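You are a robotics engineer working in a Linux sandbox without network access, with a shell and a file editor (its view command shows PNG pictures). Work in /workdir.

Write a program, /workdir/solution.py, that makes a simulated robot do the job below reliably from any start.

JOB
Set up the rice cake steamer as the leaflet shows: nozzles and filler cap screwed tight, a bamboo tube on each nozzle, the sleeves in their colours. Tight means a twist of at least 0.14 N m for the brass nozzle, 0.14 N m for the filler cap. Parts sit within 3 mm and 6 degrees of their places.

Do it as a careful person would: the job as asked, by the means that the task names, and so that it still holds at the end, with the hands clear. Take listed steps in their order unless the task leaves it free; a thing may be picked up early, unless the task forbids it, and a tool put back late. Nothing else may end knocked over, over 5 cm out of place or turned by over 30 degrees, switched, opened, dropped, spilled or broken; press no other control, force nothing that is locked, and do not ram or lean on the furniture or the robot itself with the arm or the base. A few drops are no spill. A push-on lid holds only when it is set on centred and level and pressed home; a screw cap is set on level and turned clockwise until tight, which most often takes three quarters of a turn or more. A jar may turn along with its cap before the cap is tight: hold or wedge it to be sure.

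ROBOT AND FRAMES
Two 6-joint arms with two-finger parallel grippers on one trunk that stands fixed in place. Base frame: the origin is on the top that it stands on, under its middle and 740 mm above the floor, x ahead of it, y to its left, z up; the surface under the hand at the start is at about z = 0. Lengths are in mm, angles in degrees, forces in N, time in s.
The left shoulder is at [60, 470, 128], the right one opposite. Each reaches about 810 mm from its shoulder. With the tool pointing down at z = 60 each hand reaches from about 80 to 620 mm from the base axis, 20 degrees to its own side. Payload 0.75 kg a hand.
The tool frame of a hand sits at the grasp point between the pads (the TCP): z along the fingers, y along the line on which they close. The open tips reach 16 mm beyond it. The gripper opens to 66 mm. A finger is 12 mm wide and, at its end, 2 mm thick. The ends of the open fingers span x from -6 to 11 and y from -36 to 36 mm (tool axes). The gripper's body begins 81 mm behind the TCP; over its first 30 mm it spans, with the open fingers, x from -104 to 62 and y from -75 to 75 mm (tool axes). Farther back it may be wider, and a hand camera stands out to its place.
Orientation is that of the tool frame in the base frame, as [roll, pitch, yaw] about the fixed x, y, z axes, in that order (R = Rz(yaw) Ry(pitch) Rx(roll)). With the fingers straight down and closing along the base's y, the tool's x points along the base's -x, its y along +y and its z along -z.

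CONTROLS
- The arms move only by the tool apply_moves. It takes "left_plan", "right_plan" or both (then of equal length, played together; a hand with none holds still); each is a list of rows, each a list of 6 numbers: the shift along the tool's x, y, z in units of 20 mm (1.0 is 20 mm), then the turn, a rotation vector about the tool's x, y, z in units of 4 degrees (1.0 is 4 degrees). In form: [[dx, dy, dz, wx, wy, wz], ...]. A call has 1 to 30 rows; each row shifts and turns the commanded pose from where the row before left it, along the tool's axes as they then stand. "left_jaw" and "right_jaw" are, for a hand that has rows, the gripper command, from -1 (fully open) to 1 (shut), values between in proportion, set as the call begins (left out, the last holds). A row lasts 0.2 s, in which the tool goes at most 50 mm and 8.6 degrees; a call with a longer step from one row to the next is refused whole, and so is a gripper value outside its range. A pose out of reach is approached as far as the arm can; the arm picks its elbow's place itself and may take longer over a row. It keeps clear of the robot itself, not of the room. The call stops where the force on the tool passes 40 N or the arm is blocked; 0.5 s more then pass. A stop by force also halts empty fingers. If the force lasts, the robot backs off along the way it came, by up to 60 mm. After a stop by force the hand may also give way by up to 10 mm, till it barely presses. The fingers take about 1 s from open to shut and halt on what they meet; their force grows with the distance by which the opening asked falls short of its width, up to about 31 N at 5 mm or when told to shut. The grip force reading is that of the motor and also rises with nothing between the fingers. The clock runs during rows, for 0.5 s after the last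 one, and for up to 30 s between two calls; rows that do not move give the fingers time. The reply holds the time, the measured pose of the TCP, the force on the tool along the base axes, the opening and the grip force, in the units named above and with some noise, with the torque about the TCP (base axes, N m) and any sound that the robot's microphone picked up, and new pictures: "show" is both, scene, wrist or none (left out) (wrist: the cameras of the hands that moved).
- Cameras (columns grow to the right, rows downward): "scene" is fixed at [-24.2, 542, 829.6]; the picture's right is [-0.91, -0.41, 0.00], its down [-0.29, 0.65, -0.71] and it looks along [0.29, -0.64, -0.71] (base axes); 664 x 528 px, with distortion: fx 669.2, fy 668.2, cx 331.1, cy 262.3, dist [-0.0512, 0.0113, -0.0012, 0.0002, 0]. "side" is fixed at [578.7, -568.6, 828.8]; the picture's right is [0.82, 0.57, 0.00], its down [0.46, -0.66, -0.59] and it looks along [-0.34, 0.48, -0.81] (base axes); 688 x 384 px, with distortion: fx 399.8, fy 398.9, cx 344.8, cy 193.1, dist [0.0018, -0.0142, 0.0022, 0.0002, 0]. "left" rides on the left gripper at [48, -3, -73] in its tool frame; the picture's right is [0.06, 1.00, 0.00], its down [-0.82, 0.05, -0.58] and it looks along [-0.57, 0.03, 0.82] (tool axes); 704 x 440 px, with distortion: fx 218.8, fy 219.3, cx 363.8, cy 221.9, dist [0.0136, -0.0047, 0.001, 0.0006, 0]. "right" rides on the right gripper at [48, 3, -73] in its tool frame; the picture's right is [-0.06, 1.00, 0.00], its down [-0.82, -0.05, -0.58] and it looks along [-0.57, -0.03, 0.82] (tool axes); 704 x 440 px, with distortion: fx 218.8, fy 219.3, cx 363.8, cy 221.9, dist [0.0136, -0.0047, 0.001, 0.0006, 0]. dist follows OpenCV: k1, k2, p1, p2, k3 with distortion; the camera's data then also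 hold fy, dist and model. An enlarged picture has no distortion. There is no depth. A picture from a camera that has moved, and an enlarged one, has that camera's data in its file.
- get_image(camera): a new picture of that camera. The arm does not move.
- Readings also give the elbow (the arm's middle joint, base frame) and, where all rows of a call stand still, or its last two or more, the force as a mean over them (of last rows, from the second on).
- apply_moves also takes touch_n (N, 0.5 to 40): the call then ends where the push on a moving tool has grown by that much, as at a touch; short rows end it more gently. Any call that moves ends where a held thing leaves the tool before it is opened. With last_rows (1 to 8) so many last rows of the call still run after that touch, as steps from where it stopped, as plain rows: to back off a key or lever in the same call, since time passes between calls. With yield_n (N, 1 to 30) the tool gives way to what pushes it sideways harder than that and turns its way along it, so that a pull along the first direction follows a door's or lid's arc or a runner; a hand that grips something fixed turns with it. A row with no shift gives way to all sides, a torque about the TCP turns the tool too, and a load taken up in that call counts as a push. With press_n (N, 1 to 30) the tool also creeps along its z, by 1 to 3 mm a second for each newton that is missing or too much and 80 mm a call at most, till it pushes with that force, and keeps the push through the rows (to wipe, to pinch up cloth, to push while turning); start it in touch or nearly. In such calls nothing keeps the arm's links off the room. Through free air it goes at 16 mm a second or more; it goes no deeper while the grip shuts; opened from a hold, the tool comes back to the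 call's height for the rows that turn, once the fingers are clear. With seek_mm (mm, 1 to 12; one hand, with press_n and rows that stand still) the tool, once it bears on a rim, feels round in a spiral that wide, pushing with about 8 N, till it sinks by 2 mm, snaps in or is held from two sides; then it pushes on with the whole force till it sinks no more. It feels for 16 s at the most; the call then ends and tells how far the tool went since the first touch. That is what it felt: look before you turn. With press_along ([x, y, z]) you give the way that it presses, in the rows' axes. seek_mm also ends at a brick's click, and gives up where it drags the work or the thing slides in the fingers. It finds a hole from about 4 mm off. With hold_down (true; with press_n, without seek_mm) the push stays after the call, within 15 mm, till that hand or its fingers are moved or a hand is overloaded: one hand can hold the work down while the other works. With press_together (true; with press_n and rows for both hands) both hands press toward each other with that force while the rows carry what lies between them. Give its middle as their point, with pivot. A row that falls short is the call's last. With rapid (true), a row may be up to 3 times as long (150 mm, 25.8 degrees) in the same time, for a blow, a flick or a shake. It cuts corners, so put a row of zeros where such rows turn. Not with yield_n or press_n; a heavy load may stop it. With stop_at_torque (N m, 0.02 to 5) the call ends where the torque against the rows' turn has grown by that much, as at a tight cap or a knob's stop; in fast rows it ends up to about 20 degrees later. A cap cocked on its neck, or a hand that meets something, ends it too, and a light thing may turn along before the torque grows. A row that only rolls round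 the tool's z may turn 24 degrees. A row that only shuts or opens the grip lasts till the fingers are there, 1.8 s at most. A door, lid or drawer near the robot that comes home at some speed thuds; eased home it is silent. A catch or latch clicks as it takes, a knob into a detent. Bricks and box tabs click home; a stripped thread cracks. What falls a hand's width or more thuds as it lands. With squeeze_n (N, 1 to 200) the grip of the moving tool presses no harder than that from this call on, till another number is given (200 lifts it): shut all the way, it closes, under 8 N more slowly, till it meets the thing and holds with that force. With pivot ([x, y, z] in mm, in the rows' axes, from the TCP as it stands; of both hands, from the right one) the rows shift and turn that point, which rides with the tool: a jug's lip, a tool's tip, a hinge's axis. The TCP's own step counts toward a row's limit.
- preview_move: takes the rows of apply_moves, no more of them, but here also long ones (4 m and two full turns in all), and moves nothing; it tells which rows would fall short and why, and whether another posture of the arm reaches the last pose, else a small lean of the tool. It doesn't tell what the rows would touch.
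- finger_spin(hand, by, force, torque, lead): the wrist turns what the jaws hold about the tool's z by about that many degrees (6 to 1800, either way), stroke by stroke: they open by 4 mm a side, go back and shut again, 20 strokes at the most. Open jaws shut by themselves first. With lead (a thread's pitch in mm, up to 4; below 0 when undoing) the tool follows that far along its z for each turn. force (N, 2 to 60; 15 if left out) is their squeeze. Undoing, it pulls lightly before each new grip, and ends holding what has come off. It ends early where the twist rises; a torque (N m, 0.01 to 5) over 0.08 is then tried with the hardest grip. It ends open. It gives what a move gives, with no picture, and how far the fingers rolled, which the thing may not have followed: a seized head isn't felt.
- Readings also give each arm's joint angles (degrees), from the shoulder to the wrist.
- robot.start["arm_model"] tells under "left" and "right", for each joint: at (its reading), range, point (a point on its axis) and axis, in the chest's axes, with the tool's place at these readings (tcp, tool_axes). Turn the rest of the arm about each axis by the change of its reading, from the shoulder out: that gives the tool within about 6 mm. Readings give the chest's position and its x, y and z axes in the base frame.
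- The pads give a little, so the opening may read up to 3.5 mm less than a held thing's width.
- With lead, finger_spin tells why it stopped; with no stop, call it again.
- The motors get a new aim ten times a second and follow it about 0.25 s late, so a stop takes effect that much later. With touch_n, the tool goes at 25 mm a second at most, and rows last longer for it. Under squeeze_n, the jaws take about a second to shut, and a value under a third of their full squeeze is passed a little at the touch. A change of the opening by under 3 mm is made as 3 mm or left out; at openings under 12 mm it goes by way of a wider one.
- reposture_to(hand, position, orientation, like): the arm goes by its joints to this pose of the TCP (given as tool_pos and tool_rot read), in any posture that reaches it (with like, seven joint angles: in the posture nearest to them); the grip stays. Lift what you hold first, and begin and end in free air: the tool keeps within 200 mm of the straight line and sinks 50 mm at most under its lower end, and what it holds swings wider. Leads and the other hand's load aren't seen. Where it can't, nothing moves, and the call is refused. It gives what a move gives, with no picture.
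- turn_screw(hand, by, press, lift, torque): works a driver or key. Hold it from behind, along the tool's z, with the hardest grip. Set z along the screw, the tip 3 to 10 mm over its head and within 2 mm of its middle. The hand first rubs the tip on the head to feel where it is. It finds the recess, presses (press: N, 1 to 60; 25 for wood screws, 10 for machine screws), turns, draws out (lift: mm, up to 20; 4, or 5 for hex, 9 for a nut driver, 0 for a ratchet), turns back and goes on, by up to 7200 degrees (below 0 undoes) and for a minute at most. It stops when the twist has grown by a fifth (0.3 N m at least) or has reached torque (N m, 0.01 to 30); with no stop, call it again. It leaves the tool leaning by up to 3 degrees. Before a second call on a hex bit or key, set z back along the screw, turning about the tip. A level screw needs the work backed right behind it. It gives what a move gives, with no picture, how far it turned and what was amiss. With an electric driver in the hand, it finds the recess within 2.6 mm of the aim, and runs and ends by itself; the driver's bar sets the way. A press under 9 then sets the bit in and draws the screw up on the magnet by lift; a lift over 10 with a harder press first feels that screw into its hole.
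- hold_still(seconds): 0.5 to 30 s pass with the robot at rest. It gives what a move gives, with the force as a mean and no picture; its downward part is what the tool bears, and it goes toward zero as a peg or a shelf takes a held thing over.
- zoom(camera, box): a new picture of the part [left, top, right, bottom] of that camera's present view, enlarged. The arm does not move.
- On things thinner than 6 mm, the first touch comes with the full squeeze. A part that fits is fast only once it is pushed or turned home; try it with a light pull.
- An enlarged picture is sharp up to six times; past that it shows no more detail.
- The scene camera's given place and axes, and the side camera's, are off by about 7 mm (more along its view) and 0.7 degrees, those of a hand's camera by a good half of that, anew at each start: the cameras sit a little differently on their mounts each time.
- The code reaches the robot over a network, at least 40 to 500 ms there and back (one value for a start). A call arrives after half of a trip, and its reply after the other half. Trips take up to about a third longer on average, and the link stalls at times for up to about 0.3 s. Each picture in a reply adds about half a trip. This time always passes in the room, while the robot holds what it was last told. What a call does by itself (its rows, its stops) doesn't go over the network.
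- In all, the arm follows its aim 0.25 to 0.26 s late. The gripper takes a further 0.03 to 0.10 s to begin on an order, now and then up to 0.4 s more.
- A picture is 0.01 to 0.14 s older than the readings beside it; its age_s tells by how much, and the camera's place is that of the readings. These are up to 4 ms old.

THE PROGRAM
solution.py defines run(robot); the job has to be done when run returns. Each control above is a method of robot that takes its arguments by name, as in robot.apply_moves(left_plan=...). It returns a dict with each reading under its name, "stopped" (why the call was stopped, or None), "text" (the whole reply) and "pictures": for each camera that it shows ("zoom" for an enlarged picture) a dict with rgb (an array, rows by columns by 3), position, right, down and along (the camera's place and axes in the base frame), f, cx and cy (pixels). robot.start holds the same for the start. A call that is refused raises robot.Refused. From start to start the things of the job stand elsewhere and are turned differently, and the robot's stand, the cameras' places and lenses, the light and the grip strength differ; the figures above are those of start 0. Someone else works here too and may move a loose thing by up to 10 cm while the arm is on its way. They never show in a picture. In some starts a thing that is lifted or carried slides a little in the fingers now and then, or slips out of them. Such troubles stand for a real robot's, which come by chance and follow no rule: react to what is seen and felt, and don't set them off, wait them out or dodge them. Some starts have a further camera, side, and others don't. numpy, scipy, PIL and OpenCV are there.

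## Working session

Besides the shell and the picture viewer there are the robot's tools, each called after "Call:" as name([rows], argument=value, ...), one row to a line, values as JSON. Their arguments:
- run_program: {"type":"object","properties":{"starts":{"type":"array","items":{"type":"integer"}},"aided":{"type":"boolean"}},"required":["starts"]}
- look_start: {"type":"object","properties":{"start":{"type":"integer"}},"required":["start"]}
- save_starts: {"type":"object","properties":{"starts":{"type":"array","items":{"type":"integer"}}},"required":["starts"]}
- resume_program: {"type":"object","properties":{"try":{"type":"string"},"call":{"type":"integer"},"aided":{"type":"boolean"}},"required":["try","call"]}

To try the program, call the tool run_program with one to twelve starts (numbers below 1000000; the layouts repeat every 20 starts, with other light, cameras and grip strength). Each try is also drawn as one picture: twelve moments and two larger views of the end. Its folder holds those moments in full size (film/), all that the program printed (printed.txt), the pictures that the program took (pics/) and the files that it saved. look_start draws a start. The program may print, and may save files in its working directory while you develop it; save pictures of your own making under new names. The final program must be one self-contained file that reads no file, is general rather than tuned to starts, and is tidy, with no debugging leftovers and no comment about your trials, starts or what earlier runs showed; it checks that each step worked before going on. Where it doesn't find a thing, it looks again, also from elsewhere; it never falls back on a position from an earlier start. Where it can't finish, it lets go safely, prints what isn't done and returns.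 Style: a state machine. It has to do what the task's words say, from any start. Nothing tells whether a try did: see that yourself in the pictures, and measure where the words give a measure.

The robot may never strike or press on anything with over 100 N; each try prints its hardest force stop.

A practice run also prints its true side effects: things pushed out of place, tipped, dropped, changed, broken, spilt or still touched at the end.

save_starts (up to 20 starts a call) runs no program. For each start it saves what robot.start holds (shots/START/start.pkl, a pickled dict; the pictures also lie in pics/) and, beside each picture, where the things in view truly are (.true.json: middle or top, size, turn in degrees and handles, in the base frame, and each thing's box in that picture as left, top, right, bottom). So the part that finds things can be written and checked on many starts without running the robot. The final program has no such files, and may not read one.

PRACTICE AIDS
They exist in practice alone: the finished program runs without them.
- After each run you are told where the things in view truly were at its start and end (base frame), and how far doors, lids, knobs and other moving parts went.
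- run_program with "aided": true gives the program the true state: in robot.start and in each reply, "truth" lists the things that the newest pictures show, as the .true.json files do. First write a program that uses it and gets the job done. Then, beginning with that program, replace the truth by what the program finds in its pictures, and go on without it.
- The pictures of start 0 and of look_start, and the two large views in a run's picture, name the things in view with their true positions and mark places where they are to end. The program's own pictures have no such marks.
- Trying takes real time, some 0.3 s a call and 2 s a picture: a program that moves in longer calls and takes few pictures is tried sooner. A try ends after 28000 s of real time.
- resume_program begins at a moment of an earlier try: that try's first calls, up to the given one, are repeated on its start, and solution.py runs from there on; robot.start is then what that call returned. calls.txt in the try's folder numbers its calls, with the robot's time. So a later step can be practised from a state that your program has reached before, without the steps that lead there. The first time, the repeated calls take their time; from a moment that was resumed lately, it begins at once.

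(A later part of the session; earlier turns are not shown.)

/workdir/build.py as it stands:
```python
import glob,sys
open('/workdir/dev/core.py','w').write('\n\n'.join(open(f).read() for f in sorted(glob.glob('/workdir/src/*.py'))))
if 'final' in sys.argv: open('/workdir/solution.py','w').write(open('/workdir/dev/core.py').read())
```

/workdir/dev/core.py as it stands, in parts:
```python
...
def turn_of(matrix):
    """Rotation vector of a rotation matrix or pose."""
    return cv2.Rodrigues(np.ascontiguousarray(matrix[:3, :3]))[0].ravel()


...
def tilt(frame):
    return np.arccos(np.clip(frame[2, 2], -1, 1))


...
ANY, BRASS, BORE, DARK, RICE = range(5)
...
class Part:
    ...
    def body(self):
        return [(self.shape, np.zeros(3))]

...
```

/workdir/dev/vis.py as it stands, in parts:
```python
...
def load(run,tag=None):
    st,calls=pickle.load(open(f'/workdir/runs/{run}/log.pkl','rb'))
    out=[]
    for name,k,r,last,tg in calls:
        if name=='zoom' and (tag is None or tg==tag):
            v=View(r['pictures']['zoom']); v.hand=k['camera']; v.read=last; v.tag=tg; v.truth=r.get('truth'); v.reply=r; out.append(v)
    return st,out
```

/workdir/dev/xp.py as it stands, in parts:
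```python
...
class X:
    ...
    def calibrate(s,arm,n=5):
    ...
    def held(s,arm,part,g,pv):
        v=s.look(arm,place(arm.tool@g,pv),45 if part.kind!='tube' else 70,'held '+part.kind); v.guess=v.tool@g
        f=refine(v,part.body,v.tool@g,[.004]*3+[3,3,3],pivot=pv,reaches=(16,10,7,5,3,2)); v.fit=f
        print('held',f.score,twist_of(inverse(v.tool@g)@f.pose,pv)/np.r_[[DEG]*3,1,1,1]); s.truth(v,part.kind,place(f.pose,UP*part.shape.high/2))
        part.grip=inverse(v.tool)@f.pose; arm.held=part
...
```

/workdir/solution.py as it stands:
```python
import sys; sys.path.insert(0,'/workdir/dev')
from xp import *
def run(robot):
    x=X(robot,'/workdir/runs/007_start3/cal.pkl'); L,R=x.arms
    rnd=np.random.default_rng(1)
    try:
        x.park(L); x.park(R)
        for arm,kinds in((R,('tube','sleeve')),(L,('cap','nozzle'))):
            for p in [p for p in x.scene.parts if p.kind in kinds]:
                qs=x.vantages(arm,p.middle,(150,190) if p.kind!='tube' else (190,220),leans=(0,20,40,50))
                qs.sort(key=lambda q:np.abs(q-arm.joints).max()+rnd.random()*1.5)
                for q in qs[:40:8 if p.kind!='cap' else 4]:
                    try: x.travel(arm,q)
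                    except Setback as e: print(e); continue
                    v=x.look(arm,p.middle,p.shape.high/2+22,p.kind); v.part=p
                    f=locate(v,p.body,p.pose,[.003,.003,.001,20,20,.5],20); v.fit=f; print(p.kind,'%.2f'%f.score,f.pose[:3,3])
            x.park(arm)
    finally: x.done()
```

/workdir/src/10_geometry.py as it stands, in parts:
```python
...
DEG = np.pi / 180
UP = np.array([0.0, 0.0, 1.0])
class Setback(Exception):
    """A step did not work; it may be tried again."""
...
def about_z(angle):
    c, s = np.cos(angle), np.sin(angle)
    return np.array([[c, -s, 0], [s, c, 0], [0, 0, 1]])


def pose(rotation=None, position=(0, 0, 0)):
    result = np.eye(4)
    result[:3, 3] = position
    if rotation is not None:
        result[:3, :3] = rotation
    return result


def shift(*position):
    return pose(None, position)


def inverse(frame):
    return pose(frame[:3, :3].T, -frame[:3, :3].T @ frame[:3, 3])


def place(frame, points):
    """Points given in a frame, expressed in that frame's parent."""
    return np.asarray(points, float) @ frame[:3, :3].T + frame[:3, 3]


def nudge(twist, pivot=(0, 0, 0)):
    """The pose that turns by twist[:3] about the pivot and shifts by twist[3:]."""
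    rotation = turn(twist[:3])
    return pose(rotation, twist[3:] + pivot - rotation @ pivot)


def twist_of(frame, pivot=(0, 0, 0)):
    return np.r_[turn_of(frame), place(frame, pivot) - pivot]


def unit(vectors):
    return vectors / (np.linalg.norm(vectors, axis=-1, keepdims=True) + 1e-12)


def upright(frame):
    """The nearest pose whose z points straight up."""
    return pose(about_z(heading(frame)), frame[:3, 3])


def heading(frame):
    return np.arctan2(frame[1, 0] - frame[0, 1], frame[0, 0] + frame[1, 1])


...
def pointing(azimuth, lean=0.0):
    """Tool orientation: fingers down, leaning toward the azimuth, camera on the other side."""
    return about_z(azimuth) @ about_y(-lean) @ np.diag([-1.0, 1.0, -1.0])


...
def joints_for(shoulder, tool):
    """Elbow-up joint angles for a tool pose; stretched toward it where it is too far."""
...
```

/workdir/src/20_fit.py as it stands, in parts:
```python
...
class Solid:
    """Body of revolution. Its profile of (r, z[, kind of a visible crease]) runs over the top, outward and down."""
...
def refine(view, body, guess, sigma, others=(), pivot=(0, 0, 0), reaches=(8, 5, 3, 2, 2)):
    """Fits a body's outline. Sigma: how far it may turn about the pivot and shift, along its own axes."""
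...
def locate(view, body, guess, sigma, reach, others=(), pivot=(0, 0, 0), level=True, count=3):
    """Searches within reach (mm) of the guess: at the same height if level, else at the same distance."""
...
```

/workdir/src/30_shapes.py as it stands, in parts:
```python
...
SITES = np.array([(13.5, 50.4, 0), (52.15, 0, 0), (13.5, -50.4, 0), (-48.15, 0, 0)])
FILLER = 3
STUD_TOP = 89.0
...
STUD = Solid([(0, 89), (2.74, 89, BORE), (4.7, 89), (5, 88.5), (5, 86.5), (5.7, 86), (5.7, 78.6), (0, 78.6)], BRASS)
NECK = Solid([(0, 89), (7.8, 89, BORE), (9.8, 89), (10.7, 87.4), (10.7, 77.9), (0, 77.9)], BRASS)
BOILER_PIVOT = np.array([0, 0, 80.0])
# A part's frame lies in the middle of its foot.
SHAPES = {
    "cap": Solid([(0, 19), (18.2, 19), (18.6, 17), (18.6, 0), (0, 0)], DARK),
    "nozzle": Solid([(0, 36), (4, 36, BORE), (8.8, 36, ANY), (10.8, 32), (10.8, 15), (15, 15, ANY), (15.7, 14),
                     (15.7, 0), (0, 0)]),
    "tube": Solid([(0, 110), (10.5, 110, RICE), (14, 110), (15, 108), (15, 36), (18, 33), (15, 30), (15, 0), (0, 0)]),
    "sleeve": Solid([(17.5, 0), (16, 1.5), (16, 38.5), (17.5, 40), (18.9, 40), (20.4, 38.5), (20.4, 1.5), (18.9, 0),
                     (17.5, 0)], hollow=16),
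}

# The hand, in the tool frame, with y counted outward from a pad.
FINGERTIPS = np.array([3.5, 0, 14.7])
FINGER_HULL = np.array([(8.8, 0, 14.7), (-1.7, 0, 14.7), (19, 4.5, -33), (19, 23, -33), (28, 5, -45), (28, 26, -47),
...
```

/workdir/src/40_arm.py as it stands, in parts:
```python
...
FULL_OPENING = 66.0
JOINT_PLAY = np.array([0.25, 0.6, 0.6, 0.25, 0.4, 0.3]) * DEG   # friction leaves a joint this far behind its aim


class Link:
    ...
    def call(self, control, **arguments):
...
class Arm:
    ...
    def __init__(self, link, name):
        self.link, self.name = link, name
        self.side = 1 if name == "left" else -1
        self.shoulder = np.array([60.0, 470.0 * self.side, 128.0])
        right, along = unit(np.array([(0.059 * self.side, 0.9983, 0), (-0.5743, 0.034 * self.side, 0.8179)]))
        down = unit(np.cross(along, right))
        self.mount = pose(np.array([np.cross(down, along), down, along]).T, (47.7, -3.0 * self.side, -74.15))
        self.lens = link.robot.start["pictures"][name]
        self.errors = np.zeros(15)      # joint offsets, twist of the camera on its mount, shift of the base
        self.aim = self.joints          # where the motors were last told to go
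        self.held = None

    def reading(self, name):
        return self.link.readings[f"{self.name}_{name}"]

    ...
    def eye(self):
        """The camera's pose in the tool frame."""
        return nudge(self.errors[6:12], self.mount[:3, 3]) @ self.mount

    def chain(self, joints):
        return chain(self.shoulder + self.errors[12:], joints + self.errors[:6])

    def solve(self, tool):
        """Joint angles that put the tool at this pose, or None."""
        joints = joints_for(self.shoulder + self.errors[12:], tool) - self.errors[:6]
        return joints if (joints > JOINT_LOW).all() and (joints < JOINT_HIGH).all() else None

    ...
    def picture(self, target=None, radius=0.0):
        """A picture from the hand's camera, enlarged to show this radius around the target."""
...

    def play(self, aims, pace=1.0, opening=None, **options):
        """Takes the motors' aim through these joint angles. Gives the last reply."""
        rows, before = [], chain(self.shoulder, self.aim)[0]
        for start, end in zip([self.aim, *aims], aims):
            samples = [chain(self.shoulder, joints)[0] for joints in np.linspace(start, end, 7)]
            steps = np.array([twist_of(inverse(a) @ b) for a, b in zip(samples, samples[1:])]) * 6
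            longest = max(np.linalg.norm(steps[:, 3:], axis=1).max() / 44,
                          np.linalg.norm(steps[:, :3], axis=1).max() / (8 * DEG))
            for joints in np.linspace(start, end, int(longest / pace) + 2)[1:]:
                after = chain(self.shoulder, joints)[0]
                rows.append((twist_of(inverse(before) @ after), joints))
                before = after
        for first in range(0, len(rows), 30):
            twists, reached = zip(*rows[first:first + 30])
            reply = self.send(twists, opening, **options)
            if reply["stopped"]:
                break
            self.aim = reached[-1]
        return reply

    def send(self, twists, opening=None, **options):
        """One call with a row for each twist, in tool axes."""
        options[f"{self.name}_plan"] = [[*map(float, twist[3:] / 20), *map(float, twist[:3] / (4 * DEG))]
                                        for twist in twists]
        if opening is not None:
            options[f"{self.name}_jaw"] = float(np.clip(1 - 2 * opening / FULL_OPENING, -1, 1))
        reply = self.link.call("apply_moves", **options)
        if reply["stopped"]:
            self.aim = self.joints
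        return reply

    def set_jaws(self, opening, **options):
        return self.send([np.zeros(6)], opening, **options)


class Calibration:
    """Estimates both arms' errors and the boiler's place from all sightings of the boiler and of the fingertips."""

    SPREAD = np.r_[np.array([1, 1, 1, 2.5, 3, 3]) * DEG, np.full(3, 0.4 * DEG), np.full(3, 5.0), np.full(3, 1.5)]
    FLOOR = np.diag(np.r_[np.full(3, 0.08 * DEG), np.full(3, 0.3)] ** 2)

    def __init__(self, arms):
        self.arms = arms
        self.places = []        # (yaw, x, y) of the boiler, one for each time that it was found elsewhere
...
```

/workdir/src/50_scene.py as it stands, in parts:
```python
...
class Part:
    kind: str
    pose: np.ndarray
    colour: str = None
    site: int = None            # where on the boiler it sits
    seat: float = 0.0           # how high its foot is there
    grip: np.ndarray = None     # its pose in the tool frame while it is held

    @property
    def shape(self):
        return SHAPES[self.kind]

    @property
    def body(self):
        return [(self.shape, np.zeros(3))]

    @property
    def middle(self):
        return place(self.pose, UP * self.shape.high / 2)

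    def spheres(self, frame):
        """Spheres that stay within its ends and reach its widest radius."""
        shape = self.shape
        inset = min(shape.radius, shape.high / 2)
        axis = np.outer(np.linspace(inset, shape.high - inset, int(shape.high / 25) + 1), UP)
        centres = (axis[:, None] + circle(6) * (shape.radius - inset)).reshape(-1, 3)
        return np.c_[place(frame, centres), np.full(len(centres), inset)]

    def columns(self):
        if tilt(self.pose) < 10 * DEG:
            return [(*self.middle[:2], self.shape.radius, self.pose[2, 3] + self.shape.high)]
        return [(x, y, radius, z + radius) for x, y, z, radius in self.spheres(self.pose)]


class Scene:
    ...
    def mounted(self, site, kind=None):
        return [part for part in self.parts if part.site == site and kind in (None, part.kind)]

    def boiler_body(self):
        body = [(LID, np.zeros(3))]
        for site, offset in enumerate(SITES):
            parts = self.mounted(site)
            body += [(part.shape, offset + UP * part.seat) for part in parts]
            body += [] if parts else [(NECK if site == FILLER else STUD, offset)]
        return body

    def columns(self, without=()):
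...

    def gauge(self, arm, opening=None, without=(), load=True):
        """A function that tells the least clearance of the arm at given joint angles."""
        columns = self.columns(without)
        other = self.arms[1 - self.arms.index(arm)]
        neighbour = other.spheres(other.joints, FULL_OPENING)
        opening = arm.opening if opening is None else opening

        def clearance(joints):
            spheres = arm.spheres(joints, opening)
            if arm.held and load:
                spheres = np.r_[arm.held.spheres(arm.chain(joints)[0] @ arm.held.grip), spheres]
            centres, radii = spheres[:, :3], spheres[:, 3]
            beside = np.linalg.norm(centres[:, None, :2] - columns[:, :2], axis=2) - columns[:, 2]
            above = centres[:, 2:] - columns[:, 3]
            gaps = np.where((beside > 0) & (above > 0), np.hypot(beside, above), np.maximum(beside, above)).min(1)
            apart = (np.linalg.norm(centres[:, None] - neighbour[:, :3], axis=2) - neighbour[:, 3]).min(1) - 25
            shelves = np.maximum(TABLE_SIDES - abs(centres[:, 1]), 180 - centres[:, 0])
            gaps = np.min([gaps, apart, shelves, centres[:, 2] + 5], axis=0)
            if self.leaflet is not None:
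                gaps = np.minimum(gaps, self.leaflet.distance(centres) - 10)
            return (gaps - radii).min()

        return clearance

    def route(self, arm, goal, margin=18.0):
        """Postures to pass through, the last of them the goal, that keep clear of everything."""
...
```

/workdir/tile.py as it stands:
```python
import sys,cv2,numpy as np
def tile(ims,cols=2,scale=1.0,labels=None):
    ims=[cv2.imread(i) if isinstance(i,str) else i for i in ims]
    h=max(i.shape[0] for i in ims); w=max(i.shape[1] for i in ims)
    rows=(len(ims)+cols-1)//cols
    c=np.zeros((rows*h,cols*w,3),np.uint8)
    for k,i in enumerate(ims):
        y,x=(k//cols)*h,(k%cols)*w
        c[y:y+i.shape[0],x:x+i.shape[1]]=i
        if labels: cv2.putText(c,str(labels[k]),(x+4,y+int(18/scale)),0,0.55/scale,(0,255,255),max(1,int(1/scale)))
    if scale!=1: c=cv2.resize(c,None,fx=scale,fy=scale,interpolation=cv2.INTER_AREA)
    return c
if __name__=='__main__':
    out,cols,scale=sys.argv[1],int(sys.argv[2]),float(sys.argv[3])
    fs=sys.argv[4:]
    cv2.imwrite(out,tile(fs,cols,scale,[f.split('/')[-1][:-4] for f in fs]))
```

```bash
cd /workdir && python3 - <<'E'
s=open('src/30_shapes.py').read()
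a=s.index('SHAPES = {'); b=s.index('    "sleeve"')
s=s[:a]+'''SHAPES = {
    "cap": Solid([(0, 19.5), (17.8, 19.5, ANY), (18.6, 17.5), (18.6, 2), (18, 0), (0, 0)]),
    "nozzle": Solid([(0, 36.5), (4, 36.5, BORE), (8.8, 36.5, ANY), (10.6, 33.1), (10.6, 15.4), (14.9, 15.4, ANY),
                     (15.2, 14.4), (15.2, 0), (0, 0)]),
    "tube": Solid([(0, 110), (10.8, 110, RICE), (14.2, 110, ANY), (15.3, 107.8), (15.3, 37.6), (17.6, 37.5),
                   (17.6, 35.7), (15.3, 34.7), (15.3, 1), (14.3, 0), (0, 0)]),
'''+s[b:]
s=s.replace('''
# The hand, in the tool frame''','''# How high a mounted part's foot stands, and how high it is when it meets what it goes on.
SEATS = {"cap": 78.3, "nozzle": 78.0, "tube": 93.4, "sleeve": 131.0}
RIMS = {"cap": STUD_TOP, "nozzle": STUD_TOP, "tube": 114.5, "sleeve": 203.4}
THREAD_START, THREAD_PITCH = 85.0, 2.0

# The hand, in the tool frame''')
open('src/30_shapes.py','w').write(s)

s=open('src/40_arm.py').read()
s=s.replace('''JOINT_PLAY = np.array([0.25, 0.6, 0.6, 0.25, 0.4, 0.3]) * DEG   # friction leaves a joint this far behind its aim
''','''JOINT_PLAY = np.array([0.1, 0.33, 0.36, 0.12, 0.14, 0.12]) * DEG    # friction leaves a joint this far behind its aim
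JOINT_STIFFNESS = np.array([180, 265, 260, 100, 170, 55]) * 1e3     # N mm for each radian
''')
s=s.replace('''        self.held = None
''','''        self.lead = np.zeros(6)         # the part of the way from the joints to the aim that friction takes up
        self.touching = False           # whether the hand, or what it holds, bears on something
        self.held = None
''')
a=s.index('    def play(self'); b=s.index('class Calibration')
s=s[:a]+'''    def play(self, aims, pace=1.0, opening=None, **options):
        """Takes the motors' aim through these joint angles."""
        if not self.touching:
            self.aim = self.joints + self.lead
        rows, before = [], chain(self.shoulder, self.aim)[0]
        for start, end in zip([self.aim, *aims], aims):
            samples = [chain(self.shoulder, joints)[0] for joints in np.linspace(start, end, 7)]
            steps = np.array([twist_of(inverse(a) @ b) for a, b in zip(samples, samples[1:])]) * 6
            longest = max(np.linalg.norm(steps[:, 3:], axis=1).max() / 44,
                          np.linalg.norm(steps[:, :3], axis=1).max() / (8 * DEG))
            for joints in np.linspace(start, end, int(longest / pace) + 2)[1:]:
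                after = chain(self.shoulder, joints)[0]
                rows.append(twist_of(inverse(before) @ after))
                before = after
            self.lead = np.clip(self.lead + end - start, -JOINT_PLAY, JOINT_PLAY)
        self.aim = np.array(aims[-1])
        for first in range(0, len(rows), 30):
            self.send(rows[first:first + 30], opening, **options)

    def send(self, twists, opening=None, **options):
        """One call with a row for each twist, in tool axes. Tells whether it ended at the torque asked for."""
        options[f"{self.name}_plan"] = [[*map(float, twist[3:] / 20), *map(float, twist[:3] / (4 * DEG))]
                                        for twist in twists]
        if opening is not None:
            options[f"{self.name}_jaw"] = float(np.clip(1 - 2 * opening / FULL_OPENING, -1, 1))
        stopped = self.link.call("apply_moves", **options)["stopped"]
        if stopped:
            self.aim, self.lead = self.joints, np.zeros(6)
            if "stop_at_torque" not in options or "torque" not in stopped:
                raise Setback(f"the {self.name} arm {stopped}")
        return bool(stopped)

    def set_jaws(self, opening):
        self.send([np.zeros(6)], opening)

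    def reach(self, tool):
        joints = self.solve(tool)
        if joints is None:
            raise Setback(f"out of the {self.name} arm's reach")
        return joints

    def glide(self, goal, pace=0.15, force=0.0, opening=None):
        """Moves in a straight line, with the aim ahead by the joints' play, and presses down there with this force."""
        start, joints = self.tool, self.joints
        twist = twist_of(goal @ inverse(start), start[:3, 3])
        count = int(np.linalg.norm(twist[3:]) / 20) + 1
        path = np.array([joints] + [self.reach(nudge(twist * (i + 1) / count, start[:3, 3]) @ start)
                                    for i in range(count)])
        leads = np.clip(4 * np.diff(path, axis=0), -JOINT_PLAY, JOINT_PLAY)
        _, points, axes = self.chain(path[-1])
        spring = np.cross(axes, place(goal, PINCH) - points) @ (-force * UP) / JOINT_STIFFNESS
        take_up = [] if force else [joints + leads[0]]
        self.play(take_up + list(path[1:] + leads + spring), pace, opening)

    def miss(self, goal, point):
        """How far a point that rides with the tool is from where the goal would put it."""
        return place(self.tool, point) - place(goal, point)

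    def settle(self, goal, point, tolerance, tries=6):
        """Comes down on the goal until that point lies within the tolerance of it, seen from above."""
        for _ in range(tries):
            self.glide(goal)
            miss = self.miss(goal, point)
            if np.hypot(*miss[:2]) < tolerance and abs(miss[2]) < 1.5:
                break

    def roll(self, angle, step, **options):
        """Turns about the tool's axis, following a thread if it holds something."""
        count = int(abs(angle) / step) + 1
        sink = THREAD_PITCH * angle / (2 * np.pi) if self.touching else 0.0
        self.aim = joints_for(self.shoulder, chain(self.shoulder, self.aim)[0] @ shift(0, 0, sink)) + angle * np.eye(6)[5]
        self.lead[5] = np.sign(angle) * JOINT_PLAY[5]
        return self.send([np.array([0, 0, angle, 0, 0, sink]) / count] * count + [np.zeros(6)], **options)

    def twist(self):
        """The torque with which the wrist turns clockwise, in N m."""
        return -np.dot(self.reading("ft_torque"), chain(self.shoulder, self.joints)[0][:3, 2])

    def let_go(self, opening):
        """Stops pushing, but not twisting, and opens."""
        self.play([np.r_[self.joints[:5], self.aim[5]]], opening=opening)
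        self.set_jaws(opening)
        self.touching, self.lead = False, np.zeros(6)


'''+s[b:]
open('src/40_arm.py','w').write(s)
s=open('src/30_shapes.py').read()
s=s.replace('''FINGERTIPS = np''','''PINCH = np.array([1.0, 0, 11.0])
FINGERTIPS = np''')
open('src/30_shapes.py','w').write(s)
E
cat > src/70_hands.py <<'E'
# ---------------------------------------------------------------- handling the parts

# How high above its foot a part is pinched, and how wide it is there.
HOLDS = {"cap": (12.0, 37.0), "nozzle": (10.5, 31.0), "tube": (45.0, 30.0), "sleeve": (30.0, 40.0)}
JAW_ROOM = 15.0
ROLL_RANGE = 162 * DEG
TIGHT = 0.14            # N m
MOST_PUSH = 30.0        # N


def grip_for(kind, lean):
    """A part's pose in the tool frame when the tool leans by this much from the part's axis."""
    rotation = pointing(0, lean)
    return inverse(pose(rotation, UP * HOLDS[kind][0] - rotation @ PINCH))


@dataclass
class Stance:
    """A way for an arm to hold a part at some place; the lower the cost the better."""
    cost: float
    frame: np.ndarray       # the part's pose, spun about its axis to suit the hand
    grip: np.ndarray

    @property
    def tool(self):
        return self.frame @ inverse(self.grip)


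class Hands:
    """Takes parts, puts them down, and screws, pushes or slides them home."""

    def __init__(self, scene, eyes):
        self.scene, self.eyes = scene, eyes

    def stance(self, arm, part, frame, grip, rise, without=(), pushing=False):
        """The best way to come straight down by rise to where the hand holds the part at this frame, or None."""
        clearance = self.scene.gauge(arm, HOLDS[part.kind][1] + JAW_ROOM, [part, *without], alone=True)
        stances = []
        for spin in np.arange(0, 360, 15) * DEG:
            spun = frame @ pose(about_z(spin))
            tool = spun @ inverse(grip)
            postures = [arm.solve(shift(0, 0, z) @ tool) for z in np.linspace(0, rise, int(rise / 25) + 2)]
            if any(joints is None for joints in postures):
                continue
            gap = min(map(clearance, postures))
            if gap > 1.5:
                askew = np.sin(heading(tool @ pose(pointing(0).T)) - postures[0][0]) ** 2
                stances.append(Stance(max(map(strain, postures)) + 12 / gap + pushing * 2 * askew, spun, grip))
        return min(stances, key=lambda stance: stance.cost, default=None)

    def take(self, arm, part, stance):
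        """Picks the part up and lifts it clear of what it stood on."""
        width, clear = HOLDS[part.kind][1], part.top - place(stance.tool, PINCH)[2] + 14
        self.scene.make_way(arm)
        self.scene.travel(arm, arm.above(stance.tool, clear + 35), opening=width + JAW_ROOM)
        self.eyes.sight(arm, part)
        tool = aligned(part.pose, stance.frame) @ inverse(stance.grip)
        arm.settle(shift(0, 0, clear) @ tool, PINCH, 2.5)
        arm.glide(shift(0, 0, 7) @ tool, 0.25)
        arm.settle(tool, PINCH, 1.2, tries=3)
        self.grasp(arm, part, aligned(part.pose, stance.frame))
        tool = arm.tool
        for z in (4, 10, 18):
            arm.glide(shift(0, 0, z) @ tool, 0.1)
        arm.touching = False
        arm.play([arm.above(tool, 45)], 0.3)

    def grasp(self, arm, part, frame):
        height, width = HOLDS[part.kind]
        arm.touching = True
        arm.set_jaws(0)
        if abs(arm.opening - width) > 4:
            raise Setback(f"the fingers missed the {part.kind}")
        part.grip = inverse(arm.tool) @ frame
        part.grip[1, 3] -= place(part.grip, UP * height)[1]
        arm.held, part.site = part, None

    def release(self, arm, rise=True):
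        """Lets go of the part where it is, and rises clear of it."""
        part, tool = arm.held, arm.tool
        part.pose, part.grip, arm.held = tool @ part.grip, None, None
        arm.let_go(HOLDS[part.kind][1] + JAW_ROOM)
        if rise:
            self.withdraw(arm, part)

    def withdraw(self, arm, part):
        tool = arm.tool
        arm.glide(shift(0, 0, 8) @ tool)
        arm.glide(shift(0, 0, part.top - place(tool, PINCH)[2] + 12) @ tool, 0.3)

    def hover(self, arm, stance, rise):
        """Brings the held part over its place, and looks at the boiler and at how the part lies in the fingers."""
        self.scene.make_way(arm)
        self.scene.travel(arm, arm.above(stance.tool, rise + 50), pace=0.7)
        self.eyes.sight_boiler(arm)
        self.eyes.sight_held(arm)

    def put_down(self, arm, stance):
        grip = arm.held.grip
        tool = stance.frame @ inverse(grip)
        arm.glide(shift(0, 0, 22) @ tool, 0.3)
        arm.settle(shift(0, 0, 6) @ tool, grip[:3, 3], 2.0)
        arm.touching = True
        arm.glide(tool, 0.1)
        arm.glide(tool, 0.1, force=3.0)
        self.release(arm)

    def enter(self, arm, seat, depth):
        """Lowers the held part along the seat's axis till its foot is this far past the rim."""
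        part = arm.held
        rim, foot = RIMS[part.kind] - SEATS[part.kind], part.grip[:3, 3]

        def tool(height):
            return seat @ shift(0, 0, height) @ inverse(part.grip)

        arm.glide(tool(rim + 15), 0.3)
        arm.glide(tool(rim + 8))
        arm.settle(tool(rim + 3), foot, 0.7)
        arm.touching = True
        arm.glide(tool(rim - depth), 0.08)
        arm.glide(tool(rim - depth), 0.08, force=3.0)
        return arm.miss(tool(rim - depth), foot)[2]

    def screw(self, arm, part, seat):
        """Turns the held part, stroke by stroke, till it is tight."""
        width, foot = HOLDS[part.kind][1], THREAD_START
        for _ in range(8):
            start = arm.joints[5]
            stopped = arm.roll(ROLL_RANGE - start, 18 * DEG, stop_at_torque=0.13)
            tight = (stopped or arm.twist() > 0.12) and self.tighten(arm)
            foot = max(SEATS[part.kind], foot - THREAD_PITCH * (arm.joints[5] - start) / (2 * np.pi))
            self.release(arm, rise=False)
            if tight:
                return
            arm.roll(-ROLL_RANGE - arm.joints[5], 24 * DEG)
            grip = grip_for(part.kind, 0)
            frame = aligned(seat @ shift(0, 0, foot - SEATS[part.kind]), arm.tool @ grip)
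            arm.settle(frame @ inverse(grip), PINCH, 1.0, tries=3)
            self.grasp(arm, part, frame)
        raise Setback(f"the {part.kind} does not get tight")

    def tighten(self, arm):
        """Turns on in small steps. Tells whether the twist, less the wrist's friction, got well past tight."""
        for _ in range(20):
            twist = arm.twist()
            if twist > TIGHT + 0.19:
                return True
            if arm.joints[5] > ROLL_RANGE + 6 * DEG:
                break
            arm.roll((1.2 if twist > 0.2 else 2.5) * DEG, 4 * DEG)
        return False

    def push(self, arm, part, seat):
        """Presses the held tube straight down with a growing force, till it goes no farther."""
        force, trim, still = 6.0, np.zeros(3), 0
        for _ in range(30):
            height = place(inverse(seat), (arm.tool @ part.grip)[:3, 3])[2]
            goal = seat @ shift(0, 0, height) @ inverse(part.grip)
            arm.glide(shift(*trim) @ goal, force=force)
            miss = arm.miss(goal, PINCH)
            trim = np.clip(trim - 0.6 * miss * [1, 1, 0], -6, 6)
            still = still + 1 if miss[2] > -0.5 and force >= MOST_PUSH else 0
            if still == 2:
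                return
            force = min(MOST_PUSH, force + (3.0 if miss[2] > -2 else 1.0))
E
python3 - <<'E'
s=open('/workdir/src/10_geometry.py').read()
s=s.replace('''def heading(''','''def aligned(frame, like):
    """The frame, spun about its own z to come nearest to the other."""
    return frame @ pose(about_z(heading(inverse(frame) @ like)))


def heading(''')
s+='''

def strain(joints):
    """How awkward a posture is: stretched, folded, or with the wrist twisted or near its ends."""
    bend, roll, wrist, spin = np.degrees(joints[2:])
    return (max(0, (62 - bend) / 18) ** 2 + max(0, (bend - 150) / 15) ** 2 + (roll / 70) ** 2
            + max(0, (35 - wrist) / 12) ** 2 + max(0, (wrist - 112) / 10) ** 2 + (spin / 150) ** 2)
'''
open('/workdir/src/10_geometry.py','w').write(s)
s=open('/workdir/src/40_arm.py').read()
s=s.replace('''    def glide(self''','''    def above(self, tool, rise):
        """Joint angles that put the tool this much higher, and nearer to the shoulder if it can't reach there."""
        back = unit((self.shoulder - tool[:3, 3]) * [1, 1, 0])
        for way in range(0, 120, 8):
            joints = self.solve(shift(*UP * rise + back * way) @ tool)
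            if joints is not None and joints[2] > 33 * DEG:
                return joints
        raise Setback(f"out of the {self.name} arm's reach")

    def glide(self''')
open('/workdir/src/40_arm.py','w').write(s)
s=open('/workdir/src/50_scene.py').read()
s=s.replace('''    def spheres(self, frame):''','''    @property
    def top(self):
        return max(column[3] for column in self.columns())

    def spheres(self, frame):''')
s=s.replace('''without=(), load=True):
        """A function that tells the least clearance of the arm at given joint angles."""''','''without=(), alone=False):
        """A function that tells the arm's least clearance at given joint angles; if alone, as if empty and by itself."""''')
s=s.replace("neighbour = other.spheres(other.joints, FULL_OPENING)","neighbour = other.spheres(other.rest if alone else other.joints, FULL_OPENING)")
s=s.replace("if arm.held and load:","if arm.held and not alone:")
s+='''
    def travel(self, arm, goal, pace=1.0, opening=None):
        arm.play(self.route(arm, goal), pace, opening)

    def park(self, arm):
        if abs(arm.joints - arm.rest).max() > 5 * DEG:
            self.travel(arm, arm.rest, 0.7 if arm.held else 1.0)

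    def make_way(self, arm):
        self.park(self.arms[1 - self.arms.index(arm)])
'''
open('/workdir/src/50_scene.py','w').write(s)
s=open('/workdir/src/40_arm.py').read()
s=s.replace('''        self.lens =''','''        self.rest = joints_for(self.shoulder, pose(pointing(-self.side * 20 * DEG), (250, self.side * 400, 310)))
        self.lens =''')
open('/workdir/src/40_arm.py','w').write(s)
E
cat > src/60_eyes.py <<'E'
# ---------------------------------------------------------------- finding the things

class Eyes:
    """Finds the things in the pictures and keeps the scene up to date."""

    def __init__(self, link, scene):
        self.link, self.scene = link, scene

    def screens(self, without=()):
        """The loose and held parts, which may hide what is looked at."""
        poses = {arm.held: arm.tool @ arm.held.grip for arm in self.scene.arms if arm.held}
        return [(part.shape, poses.get(part, part.pose)) for part in self.scene.parts
                if part.site is None and part not in without]

    def sight(self, arm, part):
        """Finds a loose part exactly, near where it was last seen."""
        view = arm.picture(part.middle, part.shape.high / 2 + 30)
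        fit = locate(view, part.body, part.pose, [0.003, 0.003, 0.001, 20, 20, 0.7], 22, self.screens([part]))
        if fit.score < 0.55:
            raise Setback(f"the {part.kind} is not where it was")
        part.pose = upright(fit.pose)

    def sight_boiler(self, arm):
        """Finds the boiler exactly, near where it was last seen."""
        boiler = self.scene.boiler
        view = arm.picture(place(boiler, BOILER_PIVOT), 100)
        fit = refine(view, self.scene.boiler_body(), boiler, [0.002, 0.002, 0.01, 3, 3, 1], self.screens(), BOILER_PIVOT)
        if fit.score < 0.5:
            raise Setback("the boiler is not where it was")
        self.boiler = fit.pose

    def sight_held(self, arm):
        """Measures how the part lies in the fingers."""
        part = arm.held
        view = arm.picture(place(arm.tool @ part.grip, UP * part.shape.high / 2), part.shape.high / 2 + 22)
        fit = refine(view, part.body, view.tool @ part.grip, [0.004, 0.02, 0.001, 3, 0.7, 3],
                     pivot=UP * HOLDS[part.kind][0], reaches=(16, 10, 7, 5, 3, 2))
        if fit.score < 0.5:
            raise Setback(f"the {part.kind} has shifted in the fingers")
        part.grip = inverse(view.tool) @ fit.pose

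    def sight_seat(self, arm, site, kind):
        """The pose at which a part of this kind will sit at the site, as seen from close by."""
        below = max(self.scene.mounted(site), key=lambda part: part.seat, default=None)
        shape, foot = (below.shape, below.seat) if below else (NECK if site == FILLER else STUD, 0.0)
        guess = self.boiler @ shift(*SITES[site] + UP * foot)
        view = arm.picture(place(guess, UP * (shape.high - 10)), 45 if kind == "sleeve" else 25)
        give = 0.03 if kind == "sleeve" else 0.001
        fit = refine(view, [(shape, np.zeros(3))], guess, [give, give, 0.001, 1, 1, 0.5], self.screens(),
                     UP * shape.low, (12, 8, 5, 3, 2))
        return (fit.pose if fit.score > 0.5 else guess) @ shift(0, 0, SEATS[kind] - foot)
E
python3 build.py && cd dev && python3 -c "import core"
```

```text
(no output)
```

```bash
cd /workdir && cat > dev/dbg.py <<'E'
"""Logging wrapper around core for practice runs."""
from dv import *
import traceback
class Log:
    def __init__(s,robot,n=0): s.r=robot; s.n=n; s.start=robot.start; s.Refused=robot.Refused; s.truth=robot.start.get('truth'); s.t=0
    def __getattr__(s,name):
        def f(**k):
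            s.n+=1; r=getattr(s.r,name)(**k); s.last=r; s.t=r.get('t',s.t)
            if r.get('pictures'): s.truth=r.get('truth')
            return r
        return f
G=type('G',(),dict(log=None,views=[],ctx=[],verbose=True))
def say(*a): print('  '*len(G.ctx)+' '.join(str(x) for x in a),flush=True)
def wrap(cls,name,after=None,announce=False):
    old=getattr(cls,name)
    def new(*a,**k):
        if announce: say('>',name,'#%d t%.0f'%(G.log.n,G.log.t),*[getattr(x,'name',None) or x.kind+(':'+x.colour if x.colour else '') for x in a if isinstance(x,(Arm,Part))]); G.ctx.append(name)
        try: r=old(*a,**k)
        finally:
            if announce: G.ctx.pop()
        if after: after(r,*a,**k)
        return r
    setattr(cls,name,new)
def state(arm):
    T=arm.tool; return '%s %s F%s tw%.2f o%.1f'%(arm.name[0],place(T,PINCH).round(1),np.array(arm.reading('force')).round(0),arm.twist(),arm.opening)
def extra():
    r=G.log.last; e={k:v for k,v in r.items() if k not in('t','stopped','text','pictures','truth') and not k.startswith(('left','right','chest','stop'))}
    return (r.get('stopped') or '')[:110]+(str(e) if e else '')
def on_glide(r,arm,goal,pace=0,force=0,opening=None):
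    if G.verbose: say('glide',state(arm),'miss',arm.miss(goal,arm.held.grip[:3,3] if arm.held and not force else PINCH).round(1),'rot',(turn_of(arm.tool@inverse(goal))/DEG).round(1),'f%.0f'%force if force else '')
def on_send(r,arm,*a,**k):
    if extra(): say('!!',extra())
def on_view(v,arm,*a,**k):
    v.tag='/'.join(G.ctx); v.n=G.log.n; v.fits=[]; v.truth=G.log.truth; v.hand=getattr(arm,'name',arm); G.views.append(v)
def on_fit(f,view,body,guess,*a,**k):
    if getattr(G,'deep',0): return
    if hasattr(view,'fits'): view.fits.append(f)
    pv=UP*body[0][0].high if hasattr(body[0][0],'high') else FINGERTIPS; e=twist_of(f.pose@inverse(guess),place(guess,pv)); mid=place(f.pose,pv/2); t=''
    if getattr(view,'truth',None):
        b=min(view.truth,key=lambda t:np.linalg.norm(np.array(t['centre'])-mid)); t='| %s %s tilt %s'%(b['name'],(np.array(b['centre'])-mid).round(0),b.get('tilt'))
    if G.verbose: say('fit #%s %.2f n%d'%(getattr(view,'n','?'),f.score,len(f.marks)),'rot',(e[:3]/DEG).round(1),'d',e[3:].round(1),'at',f.pose[:3,3].round(1),'tilt %.1f'%(tilt(f.pose)/DEG),t)
def install():
    if getattr(core,'wrapped',0): return
    core.wrapped=1
    wrap(Arm,'glide',on_glide); wrap(Arm,'send',on_send); wrap(Arm,'picture',on_view)
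    wrap(Arm,'roll',lambda r,arm,a,*_,**k:G.verbose and say('roll %.1f'%(a/DEG),'q6 %.1f'%(arm.joints[5]/DEG),state(arm)))
    wrap(Arm,'set_jaws',lambda r,arm,o:G.verbose and say('jaws',o,state(arm)))
    wrap(Scene,'travel',lambda r,s,arm,q,*a,**k:G.verbose and say('travel',state(arm),(q/DEG).round()))
    old=core.locate
    def loc(*a,**k):
        G.deep=getattr(G,'deep',0)+1
        try: f=old(*a,**k)
        finally: G.deep-=1
        on_fit(f,*a); return f
    core.locate=loc; wrap(core,'refine',on_fit)
    for cls in (Hands,Eyes):
        for n,f in list(vars(cls).items()):
            if callable(f) and not isinstance(f,staticmethod) and n not in QUIET: wrap(cls,n,announce=True)
QUIET=('__init__','stance','screens')
def keep(obj,link,name):
    r=link.robot; link.robot=None; rd=link.readings; link.readings=None
    pickle.dump((obj,link,G.log.n),open(name+'.pkl','wb')); link.robot=r; link.readings=rd; say('KEPT',name,'call',G.log.n)
def resume(robot,path):
    obj,link,n=pickle.load(open(path,'rb')); G.log=link.robot=Log(robot,n); link.readings=robot.start; return obj,link
def done():
    for v in G.views: v.maps={}; v.image=np.clip(v.image,0,255).astype(np.uint8)
    pickle.dump(G.views,open('views.pkl','wb'))
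def views(run):
    V=pickle.load(open(f'/workdir/runs/{run}/views.pkl','rb'))
    for v in V: v.image=v.image.astype(np.float32)
    return {v.n:v for v in V}
E
cat > dev/xp2.py <<'E'
from dbg import *
import xp
class Y:
    def __init__(s,robot):
        x=xp.X(robot); G.log=Log(robot); s.link=x.link; s.link.robot=G.log; s.scene=x.scene; s.arms=x.arms
        for p in s.scene.parts:
            if p.kind!='sleeve': p.colour=None
        x.look=lambda arm,P,r,tag:arm.picture(P,r); x.travel=lambda arm,q,**k:s.scene.travel(arm,q,**k)
        for a in s.arms: s.scene.park(a)
        for a in s.arms: x.calibrate(a); s.scene.park(a)
        s.eyes=Eyes(s.link,s.scene); s.hands=Hands(s.scene,s.eyes)
    def seat(s,site,kind): return s.scene.boiler@shift(*SITES[site]+UP*SEATS[kind])
    def plan(s,part,frame,rise,leans,arms=None,site=None):
        H=s.hands; best=None
        for arm in arms or s.arms:
            for lean in leans:
                g=grip_for(part.kind,lean*DEG); a=H.stance(arm,part,part.pose,g,part.top-part.pose[2,3]-HOLDS[part.kind][0]+15)
                b=a and H.stance(arm,part,frame,g,rise,s.scene.mounted(site) if site is not None else (),part.kind=='tube')
                if b:
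                    c=a.cost+b.cost+(lean/25)**2*.5+(part.kind=='tube' and lean<10)*.3
                    say('  plan',arm.name,lean,'%.1f %.1f'%(a.cost,b.cost))
                    if best is None or c<best[0]: best=(c,arm,a,b)
        return best
    def mount(s,kind,site,colour=None):
        H=s.hands; parts=[p for p in s.scene.parts if p.kind==kind and p.site is None and p.colour==colour]; part=parts[0]
        screw=kind in('cap','nozzle'); rise=RIMS[kind]-SEATS[kind]+12
        say('=====',kind,site,colour)
        P=s.plan(part,s.seat(site,kind),rise,(0,) if screw else (0,8,16,24,32,40),site=site)
        if P is None or screw and P[3].cost>3:
            g=grip_for(kind,0); arm=min(s.arms,key=lambda a:getattr(H.stance(a,part,s.seat(site,kind),g,rise,s.scene.mounted(site)),'cost',99))
            if P is None or arm is not P[1]:
                Q=s.plan(part,s.scene.boiler@shift(0,0,77.2),35,(0,8,16,24,32,40),[a for a in s.arms if a is not arm])
                _,a1,p1,p2=Q; H.take(a1,part,p1); H.hover(a1,p2,10); H.put_down(a1,p2)
                P=s.plan(part,s.seat(site,kind),rise,(0,),[arm],site)
        _,arm,a,b=P; H.take(arm,part,a)
        if screw:
            q=arm.solve(b.tool); b.frame=b.frame@pose(about_z(q[5]+150*DEG))
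        H.hover(arm,b,rise-12); seat=aligned(s.eyes.sight_seat(arm,site,kind),b.frame); s.cur=arm,part,seat,site
        keep(s,s.link,'over_%s%d'%(kind,site)); s.finish()
    def finish(s):
        H=s.hands; arm,part,seat,site=s.cur; kind=part.kind
        left=H.enter(arm,seat,{'sleeve':12}.get(kind,4)); say('entered, left',left)
        if kind=='tube': H.push(arm,part,seat); H.release(arm)
        elif kind=='sleeve':
            for z in (45,30,15,5,0): arm.glide(seat@shift(0,0,z)@inverse(part.grip))
            arm.glide(seat@inverse(part.grip),force=3); H.release(arm)
        else: H.screw(arm,part,seat); H.withdraw(arm,part)
        part.site=site; part.seat=SEATS[kind]; s.scene.columns()
        s.scene.travel(arm,arm.above(arm.tool,45)); s.eyes.sight_boiler(arm)
        v=arm.picture(part.middle,part.shape.high/2+25); core.refine(v,part.body,s.eyes.boiler@shift(*SITES[site]+UP*part.seat),[.05,.05,.001,1,1,3],reaches=(12,8,5,3,2))
        keep(s,s.link,'done_%s%d'%(kind,site))
    def all(s):
        far=lambda a:sorted(range(3),key=lambda k:-np.linalg.norm((s.seat(k,'tube')[:3,3]-a.shoulder)[:2]))
        for kind,sites in (('cap',[3]),('nozzle',far(s.arms[0])),('tube',far(s.arms[1])),('sleeve',far(s.arms[1]))):
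            for k in sites:
                if not s.scene.mounted(k,kind): s.mount(kind,k,('red','yellow','green')[k] if kind=='sleeve' else None)
        for a in s.arms: s.scene.park(a)
E
cat > solution.py <<'E'
import sys; sys.path.insert(0,'/workdir/dev')
from xp2 import *
def run(robot):
    install()
    try:
        y=Y(robot); keep(y,y.link,'cal'); y.all()
    except Setback: traceback.print_exc(file=sys.stdout)
    finally: done()
E
```

```text
(no output)
```

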